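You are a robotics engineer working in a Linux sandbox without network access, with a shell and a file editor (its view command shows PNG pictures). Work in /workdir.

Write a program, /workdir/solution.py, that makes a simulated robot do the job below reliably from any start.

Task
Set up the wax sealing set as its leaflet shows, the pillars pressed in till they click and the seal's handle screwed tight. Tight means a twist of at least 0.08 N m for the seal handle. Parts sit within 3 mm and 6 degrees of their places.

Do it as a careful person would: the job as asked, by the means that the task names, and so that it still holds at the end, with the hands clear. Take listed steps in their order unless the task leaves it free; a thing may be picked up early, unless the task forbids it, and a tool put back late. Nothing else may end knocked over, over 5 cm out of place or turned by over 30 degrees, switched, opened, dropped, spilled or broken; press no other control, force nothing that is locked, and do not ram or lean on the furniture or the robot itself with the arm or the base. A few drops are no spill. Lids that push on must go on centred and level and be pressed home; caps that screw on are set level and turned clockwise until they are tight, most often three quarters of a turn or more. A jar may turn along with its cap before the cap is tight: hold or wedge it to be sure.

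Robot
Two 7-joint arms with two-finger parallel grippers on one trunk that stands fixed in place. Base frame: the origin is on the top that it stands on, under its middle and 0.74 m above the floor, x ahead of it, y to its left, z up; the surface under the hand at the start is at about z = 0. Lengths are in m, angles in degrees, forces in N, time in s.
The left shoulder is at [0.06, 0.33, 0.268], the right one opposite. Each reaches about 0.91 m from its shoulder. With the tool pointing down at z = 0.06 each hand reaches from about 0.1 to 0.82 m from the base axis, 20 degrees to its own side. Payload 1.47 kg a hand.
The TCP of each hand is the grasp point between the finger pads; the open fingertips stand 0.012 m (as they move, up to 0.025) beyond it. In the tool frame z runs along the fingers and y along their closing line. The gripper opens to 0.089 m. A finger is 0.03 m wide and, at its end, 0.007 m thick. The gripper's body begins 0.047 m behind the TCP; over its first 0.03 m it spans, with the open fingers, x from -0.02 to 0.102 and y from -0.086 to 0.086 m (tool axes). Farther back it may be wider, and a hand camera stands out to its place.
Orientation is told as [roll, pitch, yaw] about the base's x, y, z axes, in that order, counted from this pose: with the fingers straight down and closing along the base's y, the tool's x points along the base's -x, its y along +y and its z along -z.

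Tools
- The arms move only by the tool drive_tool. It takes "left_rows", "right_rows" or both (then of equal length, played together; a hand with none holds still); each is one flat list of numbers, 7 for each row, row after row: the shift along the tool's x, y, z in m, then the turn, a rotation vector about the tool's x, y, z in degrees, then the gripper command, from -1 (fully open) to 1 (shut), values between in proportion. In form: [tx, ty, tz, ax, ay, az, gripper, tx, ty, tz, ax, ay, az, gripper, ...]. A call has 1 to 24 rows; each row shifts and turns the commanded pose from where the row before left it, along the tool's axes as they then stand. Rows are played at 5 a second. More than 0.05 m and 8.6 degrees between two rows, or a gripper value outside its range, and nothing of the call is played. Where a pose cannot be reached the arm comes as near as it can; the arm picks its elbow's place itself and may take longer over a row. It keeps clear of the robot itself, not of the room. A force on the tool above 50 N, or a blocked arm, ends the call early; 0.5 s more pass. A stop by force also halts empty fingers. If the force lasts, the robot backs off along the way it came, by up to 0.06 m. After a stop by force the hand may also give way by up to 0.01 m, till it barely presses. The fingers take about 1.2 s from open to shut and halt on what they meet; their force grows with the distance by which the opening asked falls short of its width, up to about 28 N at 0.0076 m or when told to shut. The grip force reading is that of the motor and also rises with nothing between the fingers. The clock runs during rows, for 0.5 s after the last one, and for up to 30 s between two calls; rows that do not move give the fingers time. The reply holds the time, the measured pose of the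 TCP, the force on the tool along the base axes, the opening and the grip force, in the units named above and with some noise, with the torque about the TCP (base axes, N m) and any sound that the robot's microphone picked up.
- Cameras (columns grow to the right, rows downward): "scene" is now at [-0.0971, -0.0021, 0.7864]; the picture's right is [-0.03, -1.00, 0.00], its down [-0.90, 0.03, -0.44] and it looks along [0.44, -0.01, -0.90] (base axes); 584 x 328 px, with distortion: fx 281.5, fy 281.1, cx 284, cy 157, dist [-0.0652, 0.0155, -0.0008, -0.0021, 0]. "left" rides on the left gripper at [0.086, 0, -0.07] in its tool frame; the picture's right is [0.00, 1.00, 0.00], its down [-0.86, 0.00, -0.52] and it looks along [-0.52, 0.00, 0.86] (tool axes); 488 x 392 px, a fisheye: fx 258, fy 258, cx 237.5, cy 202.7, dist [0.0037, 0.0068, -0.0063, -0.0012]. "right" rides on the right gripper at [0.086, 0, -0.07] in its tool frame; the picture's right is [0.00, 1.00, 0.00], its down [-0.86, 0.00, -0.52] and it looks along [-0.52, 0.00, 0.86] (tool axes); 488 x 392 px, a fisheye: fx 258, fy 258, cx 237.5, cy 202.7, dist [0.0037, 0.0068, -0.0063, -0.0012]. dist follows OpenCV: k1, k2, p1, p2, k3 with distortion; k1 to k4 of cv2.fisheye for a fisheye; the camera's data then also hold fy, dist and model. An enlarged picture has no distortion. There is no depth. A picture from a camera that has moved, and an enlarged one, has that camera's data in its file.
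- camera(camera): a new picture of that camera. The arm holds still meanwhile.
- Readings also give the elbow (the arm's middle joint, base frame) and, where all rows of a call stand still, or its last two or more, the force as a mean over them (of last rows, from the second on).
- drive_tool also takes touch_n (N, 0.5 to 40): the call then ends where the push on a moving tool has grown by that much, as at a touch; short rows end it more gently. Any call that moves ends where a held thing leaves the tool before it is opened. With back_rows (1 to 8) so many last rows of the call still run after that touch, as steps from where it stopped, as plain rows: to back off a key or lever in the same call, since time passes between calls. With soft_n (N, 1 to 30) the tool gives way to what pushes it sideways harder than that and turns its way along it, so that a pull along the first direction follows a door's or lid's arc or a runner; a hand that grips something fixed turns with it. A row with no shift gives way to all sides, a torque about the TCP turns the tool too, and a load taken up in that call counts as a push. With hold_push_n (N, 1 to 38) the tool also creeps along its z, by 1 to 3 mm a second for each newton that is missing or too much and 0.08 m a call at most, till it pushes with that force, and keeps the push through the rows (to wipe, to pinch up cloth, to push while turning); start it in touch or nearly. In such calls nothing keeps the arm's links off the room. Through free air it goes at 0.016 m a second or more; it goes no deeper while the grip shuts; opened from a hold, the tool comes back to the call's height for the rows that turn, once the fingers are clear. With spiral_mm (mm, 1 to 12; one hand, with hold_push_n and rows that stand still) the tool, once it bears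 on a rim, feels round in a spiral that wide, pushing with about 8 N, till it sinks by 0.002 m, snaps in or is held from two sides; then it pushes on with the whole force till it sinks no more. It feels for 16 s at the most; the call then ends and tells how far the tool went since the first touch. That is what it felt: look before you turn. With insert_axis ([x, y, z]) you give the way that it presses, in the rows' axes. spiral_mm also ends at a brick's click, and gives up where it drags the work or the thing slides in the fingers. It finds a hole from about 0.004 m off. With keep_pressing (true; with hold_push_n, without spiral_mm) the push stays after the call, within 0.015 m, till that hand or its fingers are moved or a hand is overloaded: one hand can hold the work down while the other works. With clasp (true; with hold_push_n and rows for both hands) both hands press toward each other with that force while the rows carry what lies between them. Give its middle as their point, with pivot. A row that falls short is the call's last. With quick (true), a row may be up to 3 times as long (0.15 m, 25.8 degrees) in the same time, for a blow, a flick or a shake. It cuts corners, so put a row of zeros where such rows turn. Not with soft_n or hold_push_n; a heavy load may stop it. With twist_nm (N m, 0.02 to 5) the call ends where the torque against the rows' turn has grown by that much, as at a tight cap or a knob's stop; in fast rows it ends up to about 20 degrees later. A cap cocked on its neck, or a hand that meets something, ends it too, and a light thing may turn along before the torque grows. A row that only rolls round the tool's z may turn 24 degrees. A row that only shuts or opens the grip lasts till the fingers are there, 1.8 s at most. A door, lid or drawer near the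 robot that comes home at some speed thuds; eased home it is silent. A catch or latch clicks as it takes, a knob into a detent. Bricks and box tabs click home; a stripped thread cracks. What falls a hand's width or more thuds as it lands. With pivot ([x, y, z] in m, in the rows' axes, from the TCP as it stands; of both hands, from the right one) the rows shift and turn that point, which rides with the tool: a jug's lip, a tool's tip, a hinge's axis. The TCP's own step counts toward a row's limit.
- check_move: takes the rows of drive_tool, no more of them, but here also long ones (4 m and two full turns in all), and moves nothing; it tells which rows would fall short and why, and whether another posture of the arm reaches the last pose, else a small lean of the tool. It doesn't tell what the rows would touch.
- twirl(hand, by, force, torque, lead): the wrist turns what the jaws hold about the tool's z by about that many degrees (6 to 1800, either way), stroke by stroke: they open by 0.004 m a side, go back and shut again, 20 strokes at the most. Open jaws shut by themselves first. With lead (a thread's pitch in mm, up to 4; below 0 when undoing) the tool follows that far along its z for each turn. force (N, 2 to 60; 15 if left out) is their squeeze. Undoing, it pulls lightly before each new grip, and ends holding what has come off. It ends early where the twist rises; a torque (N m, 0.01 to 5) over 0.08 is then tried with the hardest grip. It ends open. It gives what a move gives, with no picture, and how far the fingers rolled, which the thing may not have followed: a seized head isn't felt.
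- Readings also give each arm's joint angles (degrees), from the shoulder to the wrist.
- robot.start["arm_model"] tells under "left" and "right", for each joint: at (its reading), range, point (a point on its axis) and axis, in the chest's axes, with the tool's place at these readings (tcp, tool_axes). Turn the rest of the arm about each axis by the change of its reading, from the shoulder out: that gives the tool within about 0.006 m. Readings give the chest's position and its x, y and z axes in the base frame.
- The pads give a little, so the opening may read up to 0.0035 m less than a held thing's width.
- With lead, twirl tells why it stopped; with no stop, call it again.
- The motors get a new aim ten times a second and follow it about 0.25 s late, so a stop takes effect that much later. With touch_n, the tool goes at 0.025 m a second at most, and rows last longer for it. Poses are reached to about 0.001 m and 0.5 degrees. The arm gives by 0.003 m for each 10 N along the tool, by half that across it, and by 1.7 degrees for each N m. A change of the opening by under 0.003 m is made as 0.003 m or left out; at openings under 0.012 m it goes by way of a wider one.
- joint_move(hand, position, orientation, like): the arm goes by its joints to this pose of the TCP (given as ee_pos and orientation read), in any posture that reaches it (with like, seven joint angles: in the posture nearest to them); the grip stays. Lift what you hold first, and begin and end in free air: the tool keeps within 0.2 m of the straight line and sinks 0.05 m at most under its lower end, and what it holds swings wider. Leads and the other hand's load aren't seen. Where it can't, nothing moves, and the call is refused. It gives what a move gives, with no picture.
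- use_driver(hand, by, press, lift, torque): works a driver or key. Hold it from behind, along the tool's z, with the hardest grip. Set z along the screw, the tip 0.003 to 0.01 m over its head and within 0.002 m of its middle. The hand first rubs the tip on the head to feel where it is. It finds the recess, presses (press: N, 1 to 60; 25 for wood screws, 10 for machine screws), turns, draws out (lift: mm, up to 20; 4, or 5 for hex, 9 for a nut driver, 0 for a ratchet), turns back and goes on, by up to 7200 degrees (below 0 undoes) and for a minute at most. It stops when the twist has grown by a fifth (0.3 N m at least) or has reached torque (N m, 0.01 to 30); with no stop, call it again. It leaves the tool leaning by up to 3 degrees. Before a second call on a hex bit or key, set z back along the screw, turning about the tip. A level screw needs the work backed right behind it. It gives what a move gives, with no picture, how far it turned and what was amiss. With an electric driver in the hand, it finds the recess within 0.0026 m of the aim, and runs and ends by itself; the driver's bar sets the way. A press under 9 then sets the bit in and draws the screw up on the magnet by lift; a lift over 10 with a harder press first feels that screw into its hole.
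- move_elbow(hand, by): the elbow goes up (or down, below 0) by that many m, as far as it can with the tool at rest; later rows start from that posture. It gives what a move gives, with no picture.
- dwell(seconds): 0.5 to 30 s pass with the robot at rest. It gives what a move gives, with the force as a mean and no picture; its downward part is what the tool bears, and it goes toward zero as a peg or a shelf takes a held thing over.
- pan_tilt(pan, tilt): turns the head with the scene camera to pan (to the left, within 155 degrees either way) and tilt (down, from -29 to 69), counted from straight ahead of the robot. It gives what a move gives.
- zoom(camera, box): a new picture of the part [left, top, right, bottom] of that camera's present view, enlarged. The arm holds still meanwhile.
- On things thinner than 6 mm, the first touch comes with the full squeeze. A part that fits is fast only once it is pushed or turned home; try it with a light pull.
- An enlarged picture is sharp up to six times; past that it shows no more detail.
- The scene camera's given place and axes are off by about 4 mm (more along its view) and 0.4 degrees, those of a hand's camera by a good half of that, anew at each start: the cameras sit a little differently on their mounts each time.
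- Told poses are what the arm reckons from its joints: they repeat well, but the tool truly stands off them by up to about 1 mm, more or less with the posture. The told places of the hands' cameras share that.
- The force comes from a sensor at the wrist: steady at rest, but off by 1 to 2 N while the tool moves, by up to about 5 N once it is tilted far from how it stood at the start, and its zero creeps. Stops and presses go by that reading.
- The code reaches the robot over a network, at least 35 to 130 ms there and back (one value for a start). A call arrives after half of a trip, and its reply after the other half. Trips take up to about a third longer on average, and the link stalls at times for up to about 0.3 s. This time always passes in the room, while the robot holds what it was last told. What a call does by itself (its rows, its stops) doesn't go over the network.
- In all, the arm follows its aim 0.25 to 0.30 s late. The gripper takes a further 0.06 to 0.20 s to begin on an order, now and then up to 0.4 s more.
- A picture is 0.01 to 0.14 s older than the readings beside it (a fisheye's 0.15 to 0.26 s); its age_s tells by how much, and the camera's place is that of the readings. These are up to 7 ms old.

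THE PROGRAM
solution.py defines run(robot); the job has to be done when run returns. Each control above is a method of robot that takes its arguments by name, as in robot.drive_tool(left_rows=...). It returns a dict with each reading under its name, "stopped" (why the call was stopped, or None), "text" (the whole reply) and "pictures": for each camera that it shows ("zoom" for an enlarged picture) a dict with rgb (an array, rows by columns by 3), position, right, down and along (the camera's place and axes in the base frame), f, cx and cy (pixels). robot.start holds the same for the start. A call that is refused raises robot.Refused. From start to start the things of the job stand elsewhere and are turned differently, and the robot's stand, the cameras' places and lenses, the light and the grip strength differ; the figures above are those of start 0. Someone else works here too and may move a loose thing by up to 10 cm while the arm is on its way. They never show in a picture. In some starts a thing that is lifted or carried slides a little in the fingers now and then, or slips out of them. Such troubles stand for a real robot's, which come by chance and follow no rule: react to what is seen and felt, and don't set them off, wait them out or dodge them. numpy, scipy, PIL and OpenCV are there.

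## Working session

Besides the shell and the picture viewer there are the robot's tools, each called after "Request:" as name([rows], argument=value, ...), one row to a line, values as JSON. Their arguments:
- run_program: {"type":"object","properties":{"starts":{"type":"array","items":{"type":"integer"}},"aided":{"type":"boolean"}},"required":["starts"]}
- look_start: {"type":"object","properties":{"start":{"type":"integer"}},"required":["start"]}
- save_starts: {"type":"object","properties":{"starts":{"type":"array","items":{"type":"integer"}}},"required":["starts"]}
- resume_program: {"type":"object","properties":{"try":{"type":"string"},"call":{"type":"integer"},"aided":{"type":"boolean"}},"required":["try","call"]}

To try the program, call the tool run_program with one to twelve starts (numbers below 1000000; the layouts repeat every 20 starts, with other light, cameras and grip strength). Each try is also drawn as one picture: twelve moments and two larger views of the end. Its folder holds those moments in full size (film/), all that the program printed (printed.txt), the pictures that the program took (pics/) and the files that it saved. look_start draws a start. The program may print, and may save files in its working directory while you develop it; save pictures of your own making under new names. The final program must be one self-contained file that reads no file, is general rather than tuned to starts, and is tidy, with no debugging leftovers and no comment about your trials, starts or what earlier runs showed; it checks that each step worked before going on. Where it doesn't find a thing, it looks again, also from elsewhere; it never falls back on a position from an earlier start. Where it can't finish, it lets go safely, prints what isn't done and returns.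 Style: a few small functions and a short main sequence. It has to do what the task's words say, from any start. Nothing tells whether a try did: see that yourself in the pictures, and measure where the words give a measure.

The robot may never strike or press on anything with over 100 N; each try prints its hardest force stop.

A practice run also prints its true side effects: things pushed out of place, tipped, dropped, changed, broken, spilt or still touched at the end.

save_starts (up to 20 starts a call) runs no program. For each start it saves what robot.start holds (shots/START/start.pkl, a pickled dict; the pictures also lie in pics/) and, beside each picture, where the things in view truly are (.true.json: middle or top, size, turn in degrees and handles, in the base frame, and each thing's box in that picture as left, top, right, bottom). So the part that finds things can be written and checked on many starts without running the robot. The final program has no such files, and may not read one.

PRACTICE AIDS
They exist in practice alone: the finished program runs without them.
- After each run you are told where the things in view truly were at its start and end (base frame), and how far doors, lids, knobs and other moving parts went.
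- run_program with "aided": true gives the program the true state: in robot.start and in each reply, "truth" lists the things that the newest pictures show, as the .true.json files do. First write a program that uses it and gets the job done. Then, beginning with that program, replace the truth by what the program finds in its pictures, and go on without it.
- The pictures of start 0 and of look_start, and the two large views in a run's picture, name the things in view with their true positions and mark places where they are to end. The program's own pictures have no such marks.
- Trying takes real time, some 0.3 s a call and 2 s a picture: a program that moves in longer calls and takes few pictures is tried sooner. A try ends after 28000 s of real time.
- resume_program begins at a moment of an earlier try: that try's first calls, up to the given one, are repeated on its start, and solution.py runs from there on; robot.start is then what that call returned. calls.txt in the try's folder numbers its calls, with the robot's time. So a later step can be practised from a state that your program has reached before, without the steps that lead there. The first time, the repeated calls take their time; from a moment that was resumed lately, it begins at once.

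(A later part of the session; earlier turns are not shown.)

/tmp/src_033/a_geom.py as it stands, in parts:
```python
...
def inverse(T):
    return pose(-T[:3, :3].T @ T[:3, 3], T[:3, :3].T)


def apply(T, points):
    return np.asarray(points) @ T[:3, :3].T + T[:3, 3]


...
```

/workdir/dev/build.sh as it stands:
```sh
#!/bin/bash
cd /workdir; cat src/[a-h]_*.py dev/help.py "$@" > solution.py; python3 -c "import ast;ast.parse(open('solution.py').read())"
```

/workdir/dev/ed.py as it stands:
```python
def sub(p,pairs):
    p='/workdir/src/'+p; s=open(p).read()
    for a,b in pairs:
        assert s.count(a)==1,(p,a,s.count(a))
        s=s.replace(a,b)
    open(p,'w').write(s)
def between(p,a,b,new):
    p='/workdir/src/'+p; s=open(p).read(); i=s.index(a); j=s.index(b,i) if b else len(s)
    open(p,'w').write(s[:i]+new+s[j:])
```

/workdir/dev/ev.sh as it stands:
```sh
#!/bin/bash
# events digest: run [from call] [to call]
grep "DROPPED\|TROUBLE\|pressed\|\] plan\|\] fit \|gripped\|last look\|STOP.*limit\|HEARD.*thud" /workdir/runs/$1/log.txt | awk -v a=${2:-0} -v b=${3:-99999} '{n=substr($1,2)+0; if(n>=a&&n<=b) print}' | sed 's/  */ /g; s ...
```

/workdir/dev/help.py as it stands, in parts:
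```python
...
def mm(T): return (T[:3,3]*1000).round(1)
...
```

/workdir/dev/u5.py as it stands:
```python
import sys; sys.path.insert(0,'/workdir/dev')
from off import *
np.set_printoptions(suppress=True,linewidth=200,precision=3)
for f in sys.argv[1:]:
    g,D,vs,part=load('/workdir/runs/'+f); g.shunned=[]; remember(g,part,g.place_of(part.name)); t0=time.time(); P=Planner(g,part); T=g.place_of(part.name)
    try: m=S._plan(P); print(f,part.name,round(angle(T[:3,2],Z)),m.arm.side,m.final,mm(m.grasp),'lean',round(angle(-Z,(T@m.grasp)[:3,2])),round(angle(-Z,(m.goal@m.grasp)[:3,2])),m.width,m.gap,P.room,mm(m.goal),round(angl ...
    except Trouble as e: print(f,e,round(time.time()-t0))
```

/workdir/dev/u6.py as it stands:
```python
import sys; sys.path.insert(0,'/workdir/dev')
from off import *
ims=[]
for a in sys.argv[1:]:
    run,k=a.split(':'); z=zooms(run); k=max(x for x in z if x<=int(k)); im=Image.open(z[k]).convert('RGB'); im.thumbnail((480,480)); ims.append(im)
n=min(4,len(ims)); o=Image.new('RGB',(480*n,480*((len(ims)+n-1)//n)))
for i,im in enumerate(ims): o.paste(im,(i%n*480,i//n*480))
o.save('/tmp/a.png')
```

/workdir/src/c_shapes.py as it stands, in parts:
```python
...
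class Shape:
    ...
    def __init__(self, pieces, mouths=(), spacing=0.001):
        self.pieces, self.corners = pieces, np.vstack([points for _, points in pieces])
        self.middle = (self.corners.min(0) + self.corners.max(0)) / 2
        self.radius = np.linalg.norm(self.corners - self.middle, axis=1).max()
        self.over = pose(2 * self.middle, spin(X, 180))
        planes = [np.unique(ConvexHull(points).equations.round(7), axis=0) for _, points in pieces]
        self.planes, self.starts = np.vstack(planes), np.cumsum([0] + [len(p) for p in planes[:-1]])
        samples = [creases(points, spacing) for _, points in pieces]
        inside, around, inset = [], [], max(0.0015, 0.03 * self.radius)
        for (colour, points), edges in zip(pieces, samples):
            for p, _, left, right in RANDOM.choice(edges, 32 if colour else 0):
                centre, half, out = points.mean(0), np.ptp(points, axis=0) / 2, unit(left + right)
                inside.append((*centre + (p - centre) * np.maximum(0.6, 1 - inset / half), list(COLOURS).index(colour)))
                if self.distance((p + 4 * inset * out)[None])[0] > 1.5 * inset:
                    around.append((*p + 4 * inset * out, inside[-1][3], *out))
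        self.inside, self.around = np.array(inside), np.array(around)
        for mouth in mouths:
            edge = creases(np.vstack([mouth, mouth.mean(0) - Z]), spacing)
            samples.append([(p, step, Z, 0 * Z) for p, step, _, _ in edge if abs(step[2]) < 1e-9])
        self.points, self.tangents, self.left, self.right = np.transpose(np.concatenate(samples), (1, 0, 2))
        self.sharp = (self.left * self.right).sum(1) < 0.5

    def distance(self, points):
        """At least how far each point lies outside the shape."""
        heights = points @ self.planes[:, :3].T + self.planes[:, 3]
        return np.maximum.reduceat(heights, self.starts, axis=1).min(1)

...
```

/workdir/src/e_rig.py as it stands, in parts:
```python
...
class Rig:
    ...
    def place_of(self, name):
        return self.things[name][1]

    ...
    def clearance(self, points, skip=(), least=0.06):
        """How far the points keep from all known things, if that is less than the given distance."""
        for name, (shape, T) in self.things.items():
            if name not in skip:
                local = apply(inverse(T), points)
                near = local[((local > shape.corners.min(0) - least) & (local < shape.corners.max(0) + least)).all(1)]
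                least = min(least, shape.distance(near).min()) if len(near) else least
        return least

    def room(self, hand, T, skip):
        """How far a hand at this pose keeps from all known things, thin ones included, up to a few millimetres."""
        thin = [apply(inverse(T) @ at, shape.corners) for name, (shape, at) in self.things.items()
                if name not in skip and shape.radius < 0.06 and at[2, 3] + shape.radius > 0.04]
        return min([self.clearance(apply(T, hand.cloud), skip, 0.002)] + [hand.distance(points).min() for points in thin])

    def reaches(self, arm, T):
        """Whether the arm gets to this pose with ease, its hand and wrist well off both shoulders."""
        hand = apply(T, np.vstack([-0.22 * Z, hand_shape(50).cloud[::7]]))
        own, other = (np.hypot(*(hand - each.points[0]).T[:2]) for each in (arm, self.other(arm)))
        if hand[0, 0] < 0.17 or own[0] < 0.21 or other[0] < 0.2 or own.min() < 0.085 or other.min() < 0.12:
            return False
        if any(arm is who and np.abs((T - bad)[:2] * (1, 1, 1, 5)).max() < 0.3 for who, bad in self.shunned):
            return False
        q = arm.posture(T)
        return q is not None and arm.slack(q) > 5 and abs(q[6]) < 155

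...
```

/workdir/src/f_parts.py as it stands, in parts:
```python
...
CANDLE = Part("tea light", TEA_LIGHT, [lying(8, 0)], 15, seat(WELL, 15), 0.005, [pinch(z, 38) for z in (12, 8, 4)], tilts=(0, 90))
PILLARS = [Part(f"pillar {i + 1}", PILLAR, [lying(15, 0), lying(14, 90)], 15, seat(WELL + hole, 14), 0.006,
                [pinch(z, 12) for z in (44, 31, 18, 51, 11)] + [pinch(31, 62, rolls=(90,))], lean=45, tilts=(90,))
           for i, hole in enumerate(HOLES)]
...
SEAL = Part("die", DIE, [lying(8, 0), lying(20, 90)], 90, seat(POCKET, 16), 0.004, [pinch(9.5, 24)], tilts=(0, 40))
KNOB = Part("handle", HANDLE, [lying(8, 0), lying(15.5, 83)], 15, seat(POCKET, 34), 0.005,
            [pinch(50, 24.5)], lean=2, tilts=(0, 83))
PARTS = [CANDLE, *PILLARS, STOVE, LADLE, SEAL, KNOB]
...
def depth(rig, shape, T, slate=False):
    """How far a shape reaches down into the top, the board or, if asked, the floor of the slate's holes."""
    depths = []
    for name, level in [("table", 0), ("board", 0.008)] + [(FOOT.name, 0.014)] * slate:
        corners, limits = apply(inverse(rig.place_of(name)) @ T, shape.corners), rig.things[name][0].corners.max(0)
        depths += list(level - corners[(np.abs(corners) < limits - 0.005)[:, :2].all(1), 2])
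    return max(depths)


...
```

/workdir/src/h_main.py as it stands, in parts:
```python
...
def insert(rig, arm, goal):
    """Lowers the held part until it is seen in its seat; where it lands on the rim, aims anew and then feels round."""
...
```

```bash
cd /workdir && python3 - <<'EOF'
import sys; sys.path.insert(0,'dev')
from ed import *
sub('e_rig.py',[
('''            if name not in skip:
                local = apply(inverse(T), points)
                near = local[((local > shape.corners.min(0) - least) & (local < shape.corners.max(0) + least)).all(1)]
                least = min(least, shape.distance(near).min()) if len(near) else least
''','''            if name not in skip and least > -0.003:
                near = points[points[:, 2] < (shape.corners @ T[2, :3]).max() + T[2, 3] + max(least, 0)]
                near = (near - T[:3, 3]) @ T[:3, :3]
                near = near[(np.abs(near - shape.middle) < shape.half + max(least, 0)).all(1)]
                least = min(least, shape.distance(near).min()) if len(near) else least
''')])
between('e_rig.py','    def room(','    def reaches','''    def room(self, hand, T, skip):
        """How far a hand at this pose keeps from all known things, thin ones included, up to 2 mm."""
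        least = self.clearance(apply(T, hand.cloud), skip, 0.002)
        for name, (shape, at) in self.things.items():
            if name not in skip and least > -0.003 and shape.radius < 0.06:
                least = min(least, hand.distance(apply(inverse(T) @ at, shape.corners[::4])).min())
        return least

''')
sub('c_shapes.py',[('self.middle = (self.corners.min(0) + self.corners.max(0)) / 2','self.middle, self.half = (self.corners.min(0) + self.corners.max(0)) / 2, np.ptp(self.corners, axis=0) / 2')])
sub('f_parts.py',[('''        corners, limits = apply(inverse(rig.place_of(name)) @ T, shape.corners), rig.things[name][0].corners.max(0)
        depths += list(level - corners[(np.abs(corners) < limits - 0.005)[:, :2].all(1), 2])
''','''        corners = apply(inverse(rig.place_of(name)) @ T, shape.corners)
        depths += list(level - corners[(np.abs(corners) < rig.things[name][0].half - 0.005)[:, :2].all(1), 2])
''')])
EOF
dev/build.sh dev/none.py; python3 dev/u5.py 035_start8/plan_236.pkl 036_start2/plan_159.pkl 035_start5/plan_119.pkl & python3 dev/u5.py 036_start1/plan_757.pkl 036_start2/plan_291.pkl; wait
```

```text
035_start8/plan_236.pkl pillar 1 180 left False [-22.5   0.    7.5] lean 37 52 0.012 0.018 0.0008 [433.7 -46.7  13.8] 90 41
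036_start2/plan_159.pkl pillar 1 90 left False [-20.6  -3.9  31. ] lean 22 22 0.062 0.01 0.0008 [250.  -66.6  13.9] 90 8
035_start5/plan_119.pkl tea light 91 left False [-14.2   0.   12. ] lean 1 0 0.038 0.018 0.0008 [263.1 -23.5  26.9] 90 15
036_start1/plan_757.pkl pillar 3 180 right False [-22.5   0.    7.5] lean 37 52 0.012 0.018 0.0008 [234.4  46.5  14. ] 90 90
036_start2/plan_291.pkl pillar 1 180 left False [-16.8 -16.8  23.6] lean 45 45 0.012 0.018 0.0008 [265.5 -62.4  13.9] 90 101
```

```bash
cd /workdir && cat > dev/p.py <<'EOF'
DROP={p.name:1 for p in PARTS}; DROP.update({'die':2,'handle':2}); ORDER=[CANDLE,PILLARS[0],SEAL,KNOB]; RESUME=None
EOF
dev/build.sh dev/p.py dev/drops.py
```

```text
(no output)
```

Request:
run_program(starts=[7,9,10,12])

```text
start 7: the program ran to its end; ended at 1537 s after 641 calls; force stops 0; side effects: seal light on the floor; picture: runs/037_start7/film.png
truly, at the start (base frame, m): slate foot middle [0.359, -0.031, 0.018], turned 76.0 degrees; tea light middle [0.35, 0.285, 0.014], turned -93.0 degrees; stove plate middle [0.25, 0.201, 0.02], turned -89.0 degrees; melting spoon middle [0.359, -0.231, 0.023], turned -89.0 degrees; seal die middle [0.205, -0.322, 0.02], turned -153.0 degrees; brass pillar middle [0.349, 0.239, 0.046], turned -89.0 degrees; brass pillar middle [0.35, 0.194, 0.046], turned -89.0 degrees; brass pillar middle [0.351, 0.149, 0.046], turned -89.0 degrees; brass pillar middle [0.352, 0.104, 0.046], turned -89.0 degrees; seal handle middle [0.317, -0.345, 0.017], turned -47.0 degrees; sealing leaflet middle [0.537, 0.021, 0.133], turned -91.0 degrees; sealing project board middle [0.295, -0.032, 0.012], turned -89.0 degrees; painting cloth middle [0.311, 0.457, 0.02], its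 own corners [[0.293, 0.454, 0.001], [0.252, 0.376, 0.007], [0.356, 0.427, 0.001], [0.405, 0.563, 0.018]], 29% lying open
truly, at the end (base frame, m): slate foot middle [0.359, -0.031, 0.018], turned 76.0 degrees; tea light middle [-0.757, 0.113, -0.721], turned 5.0 degrees; stove plate middle [0.25, 0.201, 0.02], turned -89.0 degrees; melting spoon middle [0.359, -0.231, 0.023], turned -89.0 degrees; seal die middle [0.205, -0.322, 0.02], turned -153.0 degrees; brass pillar middle [0.349, 0.239, 0.046], turned -89.0 degrees; brass pillar middle [0.35, 0.194, 0.046], turned -89.0 degrees; brass pillar middle [0.351, 0.149, 0.046], turned -89.0 degrees; brass pillar middle [0.359, 0.076, 0.031], turned -139.0 degrees; seal handle middle [0.317, -0.345, 0.017], turned -47.0 degrees; sealing leaflet middle [0.537, 0.021, 0.133], turned -91.0 degrees; sealing project board middle [0.295, -0.032, 0.012], turned -89.0 degrees; painting cloth middle [0.311, 0.457, 0.02], its own corners [[0.293, 0.454, 0.001], [0.252, 0.376, 0.007], [0.356, 0.427, 0.001], [0.405, 0.563, 0.018]], 29% lying open
tea light: test drop
tea light: the tea light is nowhere to be seen
gave up stuck

start 9: the program ran to its end; ended at 1020 s after 519 calls; force stops 0; side effects: none; picture: runs/037_start9/film.png
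truly, at the start (base frame, m): slate foot middle [0.297, -0.146, 0.018], turned 67.0 degrees; tea light middle [0.108, -0.172, 0.012], turned 127.0 degrees; stove plate middle [0.204, 0.11, 0.02], turned -90.0 degrees; melting spoon middle [0.372, -0.319, 0.009], turned -93.0 degrees; seal die middle [0.202, -0.318, 0.02], turned 99.0 degrees; brass pillar middle [0.304, 0.146, 0.046], turned -90.0 degrees; brass pillar middle [0.304, 0.101, 0.046], turned -90.0 degrees; brass pillar middle [0.304, 0.056, 0.046], turned -90.0 degrees; brass pillar middle [0.304, 0.011, 0.046], turned -90.0 degrees; seal handle middle [0.236, -0.476, 0.011], turned 141.0 degrees; sealing leaflet middle [0.519, -0.089, 0.133], turned -91.0 degrees; sealing project board middle [0.244, -0.124, 0.012], turned -90.0 degrees
truly, at the end (base frame, m): slate foot middle [0.297, -0.145, 0.018], turned 67.0 degrees; tea light middle [0.283, -0.177, 0.031], turned -4.0 degrees; stove plate middle [0.204, 0.11, 0.02], turned -90.0 degrees; melting spoon middle [0.372, -0.319, 0.009], turned -93.0 degrees; seal die middle [0.319, -0.092, 0.036], turned 158.0 degrees; brass pillar middle [0.304, 0.146, 0.046], turned -90.0 degrees; brass pillar middle [0.304, 0.101, 0.046], turned -90.0 degrees; brass pillar middle [0.288, -0.214, 0.052], turned 11.0 degrees; brass pillar middle [0.304, 0.011, 0.046], turned -90.0 degrees; seal handle middle [0.08, -0.412, 0.011], turned -57.0 degrees; sealing project board middle [0.244, -0.124, 0.012], turned -90.0 degrees; painting cloth middle [0.261, 0.357, 0.02], its own corners [[0.243, 0.354, 0.001], [0.202, 0.276, 0.007], [0.306, 0.327, 0.001], [0.355, 0.463, 0.018]], 29% lying open; address label middle [0.237, 0.582, 0.075], turned -90.0 degrees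; sealing leaflet middle [0.519, -0.089, 0.133], turned -91.0 degrees; label feeder middle [0.275, 0.582, 0.038], turned -90.0 degrees
tea light: test drop
pillar 1: test drop
die: test drop
handle: test drop
handle: the handle can't be gripped where it lies
gave up stuck

start 10: the program ran to its end; ended at 490 s after 147 calls; force stops 0; side effects: none; picture: runs/037_start10/film.png
truly, at the start (base frame, m): slate foot middle [0.326, -0.04, 0.018], turned -88.0 degrees; tea light middle [0.404, 0.286, 0.013], turned -140.0 degrees; stove plate middle [0.3, 0.193, 0.02], turned -88.0 degrees; melting spoon middle [0.453, 0.015, 0.015], turned 81.0 degrees; seal die middle [0.254, -0.187, 0.02], turned -113.0 degrees; brass pillar middle [0.399, 0.232, 0.046], turned -88.0 degrees; brass pillar middle [0.4, 0.187, 0.046], turned -88.0 degrees; brass pillar middle [0.401, 0.142, 0.046], turned -88.0 degrees; brass pillar middle [0.402, 0.097, 0.046], turned -88.0 degrees; seal handle middle [0.304, -0.214, 0.019], turned -147.0 degrees; sealing leaflet middle [0.609, 0.023, 0.133], turned -87.0 degrees; sealing project board middle [0.346, -0.039, 0.012], turned -88.0 degrees; painting cloth middle [0.361, 0.457, 0.02], its own corners [[0.343, 0.454, 0.001], [0.302, 0.376, 0.007], [0.406, 0.427, 0.001], [0.455, 0.563, 0.018]], 29% lying open
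truly, at the end (base frame, m): slate foot middle [0.326, -0.04, 0.018], turned -88.0 degrees; tea light middle [0.386, 0.386, 0.01], turned 165.0 degrees; stove plate middle [0.3, 0.193, 0.02], turned -88.0 degrees; melting spoon middle [0.453, 0.015, 0.015], turned 81.0 degrees; seal die middle [0.254, -0.187, 0.02], turned -113.0 degrees; brass pillar middle [0.399, 0.232, 0.046], turned -89.0 degrees; brass pillar middle [0.4, 0.187, 0.046], turned -88.0 degrees; brass pillar middle [0.401, 0.142, 0.046], turned -88.0 degrees; brass pillar middle [0.402, 0.097, 0.046], turned -88.0 degrees; seal handle middle [0.304, -0.214, 0.019], turned -147.0 degrees; painting cloth middle [0.362, 0.458, 0.019], its own corners [[0.343, 0.454, 0.001], [0.308, 0.372, 0.01], [0.406, 0.427, 0.001], [0.455, 0.563, 0.018]], 28% lying open; address label middle [0.337, 0.682, 0.075], turned -90.0 degrees; label feeder middle [0.375, 0.682, 0.038], turned -90.0 degrees; sealing leaflet middle [0.609, 0.023, 0.133], turned -87.0 degrees; sealing project board middle [0.346, -0.039, 0.012], turned -88.0 degrees
tea light: test drop
tea light: the tea light is no longer where it was
tea light: the tea light can't be gripped where it lies
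tea light: the tea light is no longer where it was
tea light: the tea light can't be gripped where it lies
gave up stuck

start 12: the program ran to its end; ended at 562 s after 298 calls; force stops 0; side effects: none; picture: runs/037_start12/film.png
truly, at the start (base frame, m): slate foot middle [0.252, -0.095, 0.018], turned -36.0 degrees; tea light middle [0.402, 0.226, 0.008], turned 85.0 degrees; stove plate middle [0.204, 0.16, 0.02], turned -90.0 degrees; melting spoon middle [0.304, -0.274, 0.023], turned -90.0 degrees; seal die middle [0.238, -0.395, 0.016], turned -161.0 degrees; brass pillar middle [0.304, 0.196, 0.046], turned -90.0 degrees; brass pillar middle [0.304, 0.151, 0.046], turned -90.0 degrees; brass pillar middle [0.304, 0.106, 0.046], turned -90.0 degrees; brass pillar middle [0.304, 0.061, 0.046], turned -90.0 degrees; seal handle middle [0.168, -0.253, 0.019], turned -117.0 degrees; sealing leaflet middle [0.498, -0.062, 0.133], turned -88.0 degrees; sealing project board middle [0.244, -0.074, 0.012], turned -90.0 degrees
truly, at the end (base frame, m): slate foot middle [0.252, -0.095, 0.018], turned -36.0 degrees; tea light middle [0.224, -0.074, 0.031], turned 42.0 degrees; stove plate middle [0.204, 0.16, 0.02], turned -90.0 degrees; melting spoon middle [0.304, -0.274, 0.023], turned -90.0 degrees; seal die middle [0.238, -0.395, 0.016], turned -161.0 degrees; brass pillar middle [0.304, 0.196, 0.046], turned -90.0 degrees; brass pillar middle [0.304, 0.151, 0.046], turned -90.0 degrees; brass pillar middle [0.304, 0.106, 0.046], turned -90.0 degrees; brass pillar middle [0.187, -0.072, 0.052], turned -61.0 degrees; seal handle middle [0.168, -0.253, 0.019], turned -117.0 degrees; sealing project board middle [0.244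, -0.074, 0.012], turned -90.0 degrees; sealing leaflet middle [0.498, -0.062, 0.133], turned -88.0 degrees; painting cloth middle [0.261, 0.407, 0.02], its own corners [[0.243, 0.404, 0.001], [0.202, 0.326, 0.007], [0.306, 0.377, 0.001], [0.355, 0.513, 0.018]], 29% lying open; address label middle [0.237, 0.632, 0.075], turned -90.0 degrees
tea light: test drop
pillar 1: test drop
die: the die can't be gripped where it lies
gave up stuck
```

```bash
cd /workdir; dev/ev.sh 037_start12 250 | head -12; echo; dev/ev.sh 037_start10 40 | head -24; echo; dev/ev.sh 037_start9 440 | head -14; python3 dev/u6.py 037_start12:298 037_start12:293 037_start10:147 037_start9:519
```

```text
[260] pressed 10 [-0.4 2.4 25.] [0.2 -0.1 1.3] True
[273] fit die [239.4 -397.7 16.2] 134.7 0.68
[278] fit die [239.3 -397.6 16.5] 136.2 0.64
[278] TROUBLE die the die can't be gripped where it lies
[283] fit die [239.6 -397.9 16.8] 134.9 0.68
[283] TROUBLE die the die can't be gripped where it lies
[292] fit die [239.7 -398.2 16.9] 135.0 0.66
[292] TROUBLE die the die can't be gripped where it lies
[298] fit die [239.6 -398.1 17.] 135.0 0.67

[44] fit tea light [404.7 283.5 6.] 15.8 0.86
[44] plan left True [-5.2 0. 31.2] [0. 0. 180.] 0.038 0.018 [325.3 -7.5 23.]
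[47] last look [-1.5 0.4 -0.4] 0.88 1.0
[50] gripped [0.4043, 0.2843, 0.0366] w 0.0374 F [0.1, -0.2, 0.5]
[53] HEARD ['heard: thud'] drive_tool
[53] DROPPED tea light [0.3737 0.1803 0.1372]
[53] TROUBLE tea light test drop
[61] fit tea light [368.9 205.4 25.8] 90.1 0.15
[71] fit tea light [386.4 387. 0.6] 7.0 0.66
[71] plantime 63
[71] plan left False [-9.1 9.1 -12.8] [-146.2 60.6 49.6] 0.038 0.01 [367.9 -302.2 27.]
[76] last look [0.8 0.9 -0.1] 0.11 1.0
[76] TROUBLE tea light the tea light is no longer where it was
[83] fit tea light [385.1 384.1 16.] 170.6 0.59
[83] plantime 13
[83] TROUBLE tea light the tea light can't be gripped where it lies
[88] fit tea light [385.6 384.5 16.3] 169.6 0.63
[88] plantime 15
[88] TROUBLE tea light the tea light can't be gripped where it lies
[94] fit tea light [385.2 384.2 16.] 170.3 0.57
[94] plantime 14
[94] TROUBLE tea light the tea light can't be gripped where it lies
[101] fit tea light [386. 385.1 16.4] 173.1 0.66
[101] plantime 64

[440] gripped [0.2274, -0.4941, 0.0363] w 0.0244 F [0.1, -0.2, 0.5]
[443] DROPPED handle [0.229 -0.3993 0.1223]
[443] TROUBLE handle test drop
[452] fit handle [269.3 -357.9 26.3] 0.0 0.0
[463] fit handle [59.2 -575. 6.2] 81.4 0.67
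[463] plan right False [-14.5 0. 56.7] [0. -45. 0.] 0.0245 0.018 [229.6 -8.3 8.]
[469] last look [0. -0.4 0.1] 0.58 1.0
[473] gripped [0.1061, -0.5481, 0.0299] w 0.0248 F [0.1, -0.4, 0.5]
[476] HEARD ['heard: thud'] drive_tool
[476] DROPPED handle [0.154 -0.3601 0.4015]
[476] TROUBLE handle test drop
[483] fit handle [110.8 -392.3 24.7] 41.5 0.34
[491] fit handle [108.2 -389. 21.2] 40.4 0.21
[501] fit handle [57.8 -435.9 5.6] 83.0 0.58
```

View /tmp/a.png

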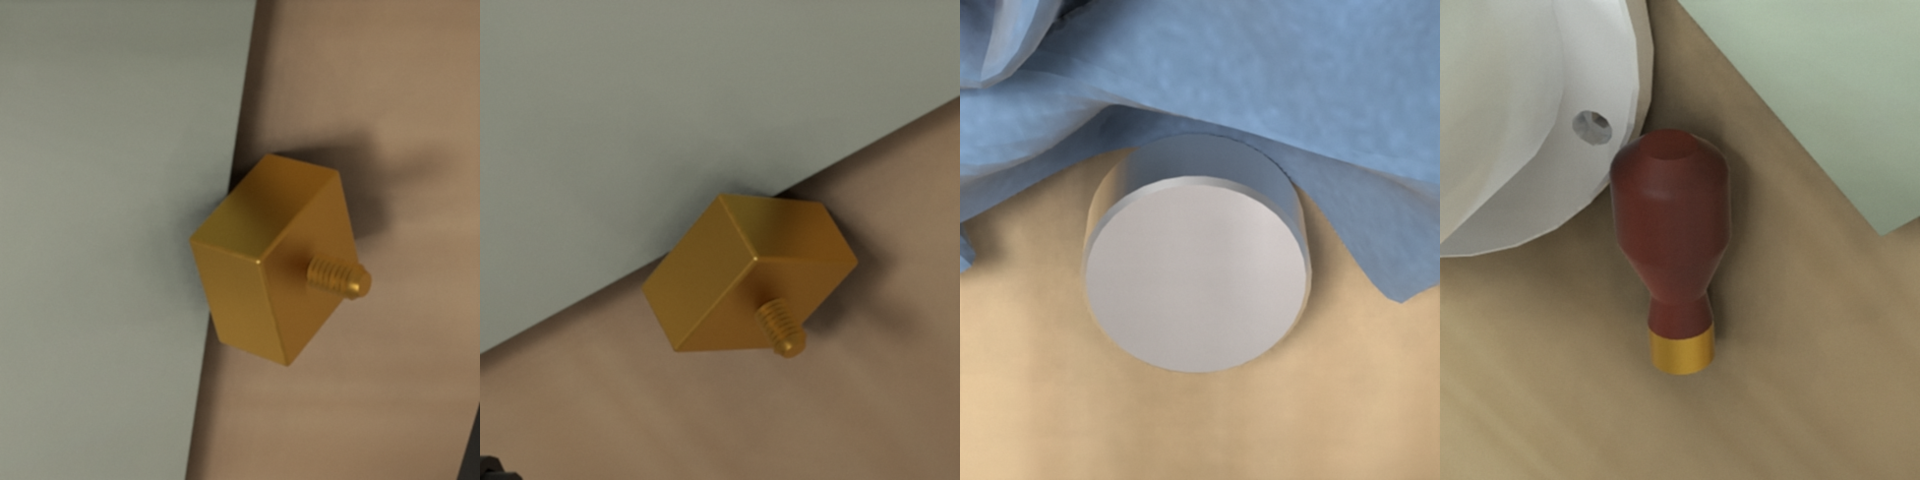

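```bash
cd /workdir; wc -l src/*.py; cat src/a_geom.py src/b_arm.py
```

```text
   80 src/a_geom.py
  161 src/b_arm.py
  128 src/c_shapes.py
  162 src/d_vision.py
  170 src/e_rig.py
  262 src/f_parts.py
  128 src/g_job.py
  235 src/h_main.py
 1326 total
import re
from contextlib import suppress
from dataclasses import dataclass
from functools import cache
from itertools import chain, islice, product

import cv2
import numpy as np
from scipy.spatial import ConvexHull
from scipy.spatial.transform import Rotation

X, Y, Z = np.eye(3)
DOWN = np.diag([-1.0, 1.0, -1.0])
RANDOM = np.random.default_rng(0)


class Trouble(Exception):
    """A step did not work out."""


# ---------------------------------------------------------------- geometry

def unit(v):
    return v / max(np.linalg.norm(v), 1e-12)


def spin(axis, degrees):
    return cv2.Rodrigues(unit(np.asarray(axis, float)) * np.radians(degrees))[0]


def pose(p=(0, 0, 0), R=np.eye(3)):
    T = np.eye(4)
    T[:3, :3], T[:3, 3] = R, p
    return T


def turn(axis, degrees):
    return pose(R=spin(axis, degrees))


def inverse(T):
    return pose(-T[:3, :3].T @ T[:3, 3], T[:3, :3].T)


def apply(T, points):
    return np.asarray(points) @ T[:3, :3].T + T[:3, 3]


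def shifted(T, by):
    return pose(T[:3, 3] + by, T[:3, :3])


def rotvec(R):
    return Rotation.from_matrix(R).as_rotvec()


def angle(a, b):
    return np.degrees(np.arctan2(np.linalg.norm(np.cross(a, b)), a @ b))


def swing(a, b):
    """The least rotation that takes direction a to direction b."""
    return spin(np.cross(a, b) + 1e-12 * X, angle(a, b))


def upright(p, yaw):
    """A tool pose with the fingers down; at yaw 0 its camera is on the robot's side."""
    return pose(p, spin(Z, yaw) @ DOWN)


def line(start, goal, step, roll_near=0.0):
    """Poses on the straight way to the goal; of the ways to roll there, the one nearest to roll_near."""
    lean = rotvec(swing(start[:3, 2], goal[:3, 2]))
    roll = np.degrees(rotvec(start[:3, :3].T @ cv2.Rodrigues(-lean)[0] @ goal[:3, :3])[2])
    roll += 360 * round((roll_near - roll) / 360)
    shift = goal[:3, 3] - start[:3, 3]
    n = int(max(np.linalg.norm(shift) / step, (abs(roll) + np.degrees(np.linalg.norm(lean))) / 8)) + 1
    return [pose(start[:3, 3] + s * shift, cv2.Rodrigues(s * lean)[0] @ start[:3, :3] @ spin(Z, s * roll))
            for s in np.arange(1, n + 1) / n]


# ---------------------------------------------------------------- arms

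ELBOW_OUT = 0.385
OPEN = 0.089


class Arm:
    """One arm: its kinematics, and moves that keep the elbow up and in."""

    def __init__(self, rig, side):
        self.rig, self.side, self.grip = rig, side, -1.0
        self.sign = 1 if side == "left" else -1
        start = rig.robot.start
        model = start["arm_model"][side]
        chest = pose(start["chest position"], np.transpose(start["chest axes"]))
        self.q0, self.limits = np.array(model["at"]), np.array(model["range"])
        self.points = apply(chest, model["point"])
        self.axes = np.array([unit(chest[:3, :3] @ a) for a in model["axis"]])
        self.tool0 = chest @ pose(model["tcp"], Rotation.from_matrix(np.transpose(model["tool_axes"])).as_matrix())
        self.load = None          # the part in the fingers, and its pose in the tool's frame
        self.source = None        # the tool's pose when it took that part
        self.span = 0.0           # the part's width between the fingers

    def read(self, name):
        return np.array(self.rig.last[f"{self.side}_{name}"], float)

    @property
    def tool(self):
        R = Rotation.from_euler("xyz", self.read("orientation"), degrees=True).as_matrix()
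        return pose(self.read("ee_pos"), R @ DOWN)

    @property
    def shape(self):
        return hand_shape(round(1000 * float(self.read("grip_width"))))

    def forward(self, q):
        """Tool pose, and a point and the axis of each joint."""
        R, t, points, axes = np.eye(3), np.zeros(3), [], []
        for point, axis, change in zip(self.points, self.axes, np.radians(q - self.q0)):
            points.append(R @ point + t)
            axes.append(R @ axis)
            R = R @ cv2.Rodrigues(axis * change)[0]
            t = points[-1] - R @ point
        return pose(t, R) @ self.tool0, np.array(points), np.array(axes)

    def follow(self, q, goal, rounds, free=np.ones(7)):
        """The least motion of the free joints to the goal, as the controller does it, and what is left over."""
        for _ in range(rounds):
            T, points, axes = self.forward(q)
            error = np.r_[goal[:3, 3] - T[:3, 3], cv2.Rodrigues(goal[:3, :3] @ T[:3, :3].T)[0].ravel()]
            if np.linalg.norm(error) < 3e-4:
                break
            J = np.vstack([np.cross(axes, T[:3, 3] - points).T, axes.T]) * free
            step = J.T @ np.linalg.solve(J @ J.T + 1e-5 * np.eye(6), error)
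            q = q + np.degrees(step / max(1.0, np.abs(step).max() / 0.4))
        return q, np.linalg.norm(error)

    def slack(self, q):
        """Degrees left to the nearest joint limit; an elbow that stands out to the side counts alike."""
        elbow = self.forward(q)[1][3]
        return min((q - self.limits[:, 0]).min(), (self.limits[:, 1] - q).min(),
                   500 * (ELBOW_OUT - self.sign * elbow[1]))

    def strain(self, point):
        """How far a point lies from the ring in which the arm works best."""
        return abs(np.hypot(*(point - self.points[0])[:2]) - 0.42)

    def posture(self, goal):
        """Joint angles for a tool pose, or None where it is out of reach."""
        wrist = goal[:3, 3] - 0.2 * goal[:3, 2] - self.points[1]
        q = np.array([np.degrees(np.arctan2(wrist[1], wrist[0])) * self.axes[0, 2], -10, 0, 125, 0, 60, 0.0])
        now = self.forward(q)[0][:3, :3]
        left = (swing(now[:, 2], goal[:3, 2]) @ now).T @ goal[:3, :3]
        q[6] = np.degrees(np.arctan2(left[1, 0], left[0, 0])) * (self.axes[6] @ self.tool0[:3, 2])
        for q[2] in (0, 15, 30, 45):
            q, error = self.follow(q, goal, 14, np.arange(7) != 2)
            if error > 1e-3 or self.sign * self.forward(q)[1][3, 1] < ELBOW_OUT - 0.03:
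                break
        q[6] = (q[6] + 180) % 360 - 180
        return q if error < 1e-3 and self.slack(q) > 2 else None

    def play(self, path, **options):
        """Drives through the poses, one row each."""
        rows, last = [], self.tool
        for T in path:
            step = inverse(last) @ T
            rows += [*step[:3, 3], *np.degrees(rotvec(step[:3, :3])), self.grip]
            last = T
        return self.rig.call("drive_tool", **{f"{self.side}_rows": [float(v) for v in rows]}, **options)

    def rest(self, rows=1, **options):
        return self.play([self.tool] * rows, **options)

    def drive(self, path):
        """Drives through the poses unhindered, and comes to rest."""
        for i in range(0, len(path), 22):
            if self.play(path[i:i + 22] + 2 * path[i:i + 22][-1:])["stopped"]:
                raise Trouble(f"the {self.side} hand was stopped: {self.rig.last['stopped']}")

    def slide(self, goal, step=0.03, within=0.001):
        """A straight move that has to get there."""
        for _ in range(2):
            if np.linalg.norm(self.tool[:3, 3] - goal[:3, 3]) > within or angle(self.tool[:3, 0], goal[:3, 0]) > 1:
                self.drive(line(self.tool, goal, step))
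        if np.linalg.norm(self.tool[:3, 3] - goal[:3, 3]) > 0.003 or angle(self.tool[:3, 2], goal[:3, 2]) > 3:
            raise Trouble(f"the {self.side} hand fell short of {goal[:3, 3].round(3)}")

    def creep(self, goal, force, step=0.001):
        """A slow, straight move that ends at a touch; tells whether it did."""
        path = line(self.tool, goal, step)
        for i in range(0, len(path), 24):
            if self.play(path[i:i + 24], touch_n=force)["stopped"]:
                return True
        return False

    def route(self, start, goal):
        """The straight way to a reachable goal, with the wrist turning the way that its range allows."""
        roll = (self.posture(goal)[6] - self.read("joint angles")[6]) * (self.axes[6] @ self.tool0[:3, 2])
        return line(start, goal, 0.035, roll)

    def rearrange(self, goal, clear):
        """Goes by the joints into the preferred posture, as high above the goal as the swing needs to be clear."""
        for lift in np.outer((0, 0.02, 0.04, 0.07, 0.1, 0.15), Z):
            start, end = self.follow(self.read("joint angles"), shifted(self.tool, lift), 10)[0], self.posture(shifted(goal, lift))
            if end is not None and all(clear(self.forward(q)[0]) for q in np.linspace(start, end, 16)):
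                self.slide(shifted(self.tool, lift), within=0.003)
                angles = Rotation.from_matrix(goal[:3, :3] @ DOWN).as_euler("xyz", degrees=True)
                self.rig.call("joint_move", hand=self.side, position=(goal[:3, 3] + lift).tolist(),
                              orientation=angles.tolist(), like=end.tolist())
                return
        raise Trouble(f"the {self.side} arm has no room to change its posture")

    def sweep(self, goal, clear):
        """A long move in free air: straight as far as the joints allow it, else by the joints."""
        for _ in range(8):
            q, path, good = self.read("joint angles"), self.route(self.tool, goal), 0
            for T in path:
                q, best = self.follow(q, T, 3)[0], self.posture(T)
                if self.slack(q) < 1 or best is not None and (abs(q[2] - best[2]) > 28 or self.slack(q) < min(8, self.slack(best) - 3)):
                    break
                good += 1
            self.drive(path[:good])
            if good == len(path):
                break
            self.rearrange(next(T for T in path[good:] if self.posture(T) is not None), clear)
        self.slide(goal, within=0.003)

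    def jaws(self, width):
        """Sets the opening; 0 squeezes."""
        if self.grip != 1 - 2 * width / OPEN:
            self.grip = 1 - 2 * width / OPEN
            self.rest()

    def holds(self):
        return self.span - 0.004 < self.read("grip_width") < self.span + 0.002

    def withdraw(self, opening):
        self.jaws(opening)
        self.slide(self.tool @ pose(-0.035 * Z), step=0.01, within=0.003)
```

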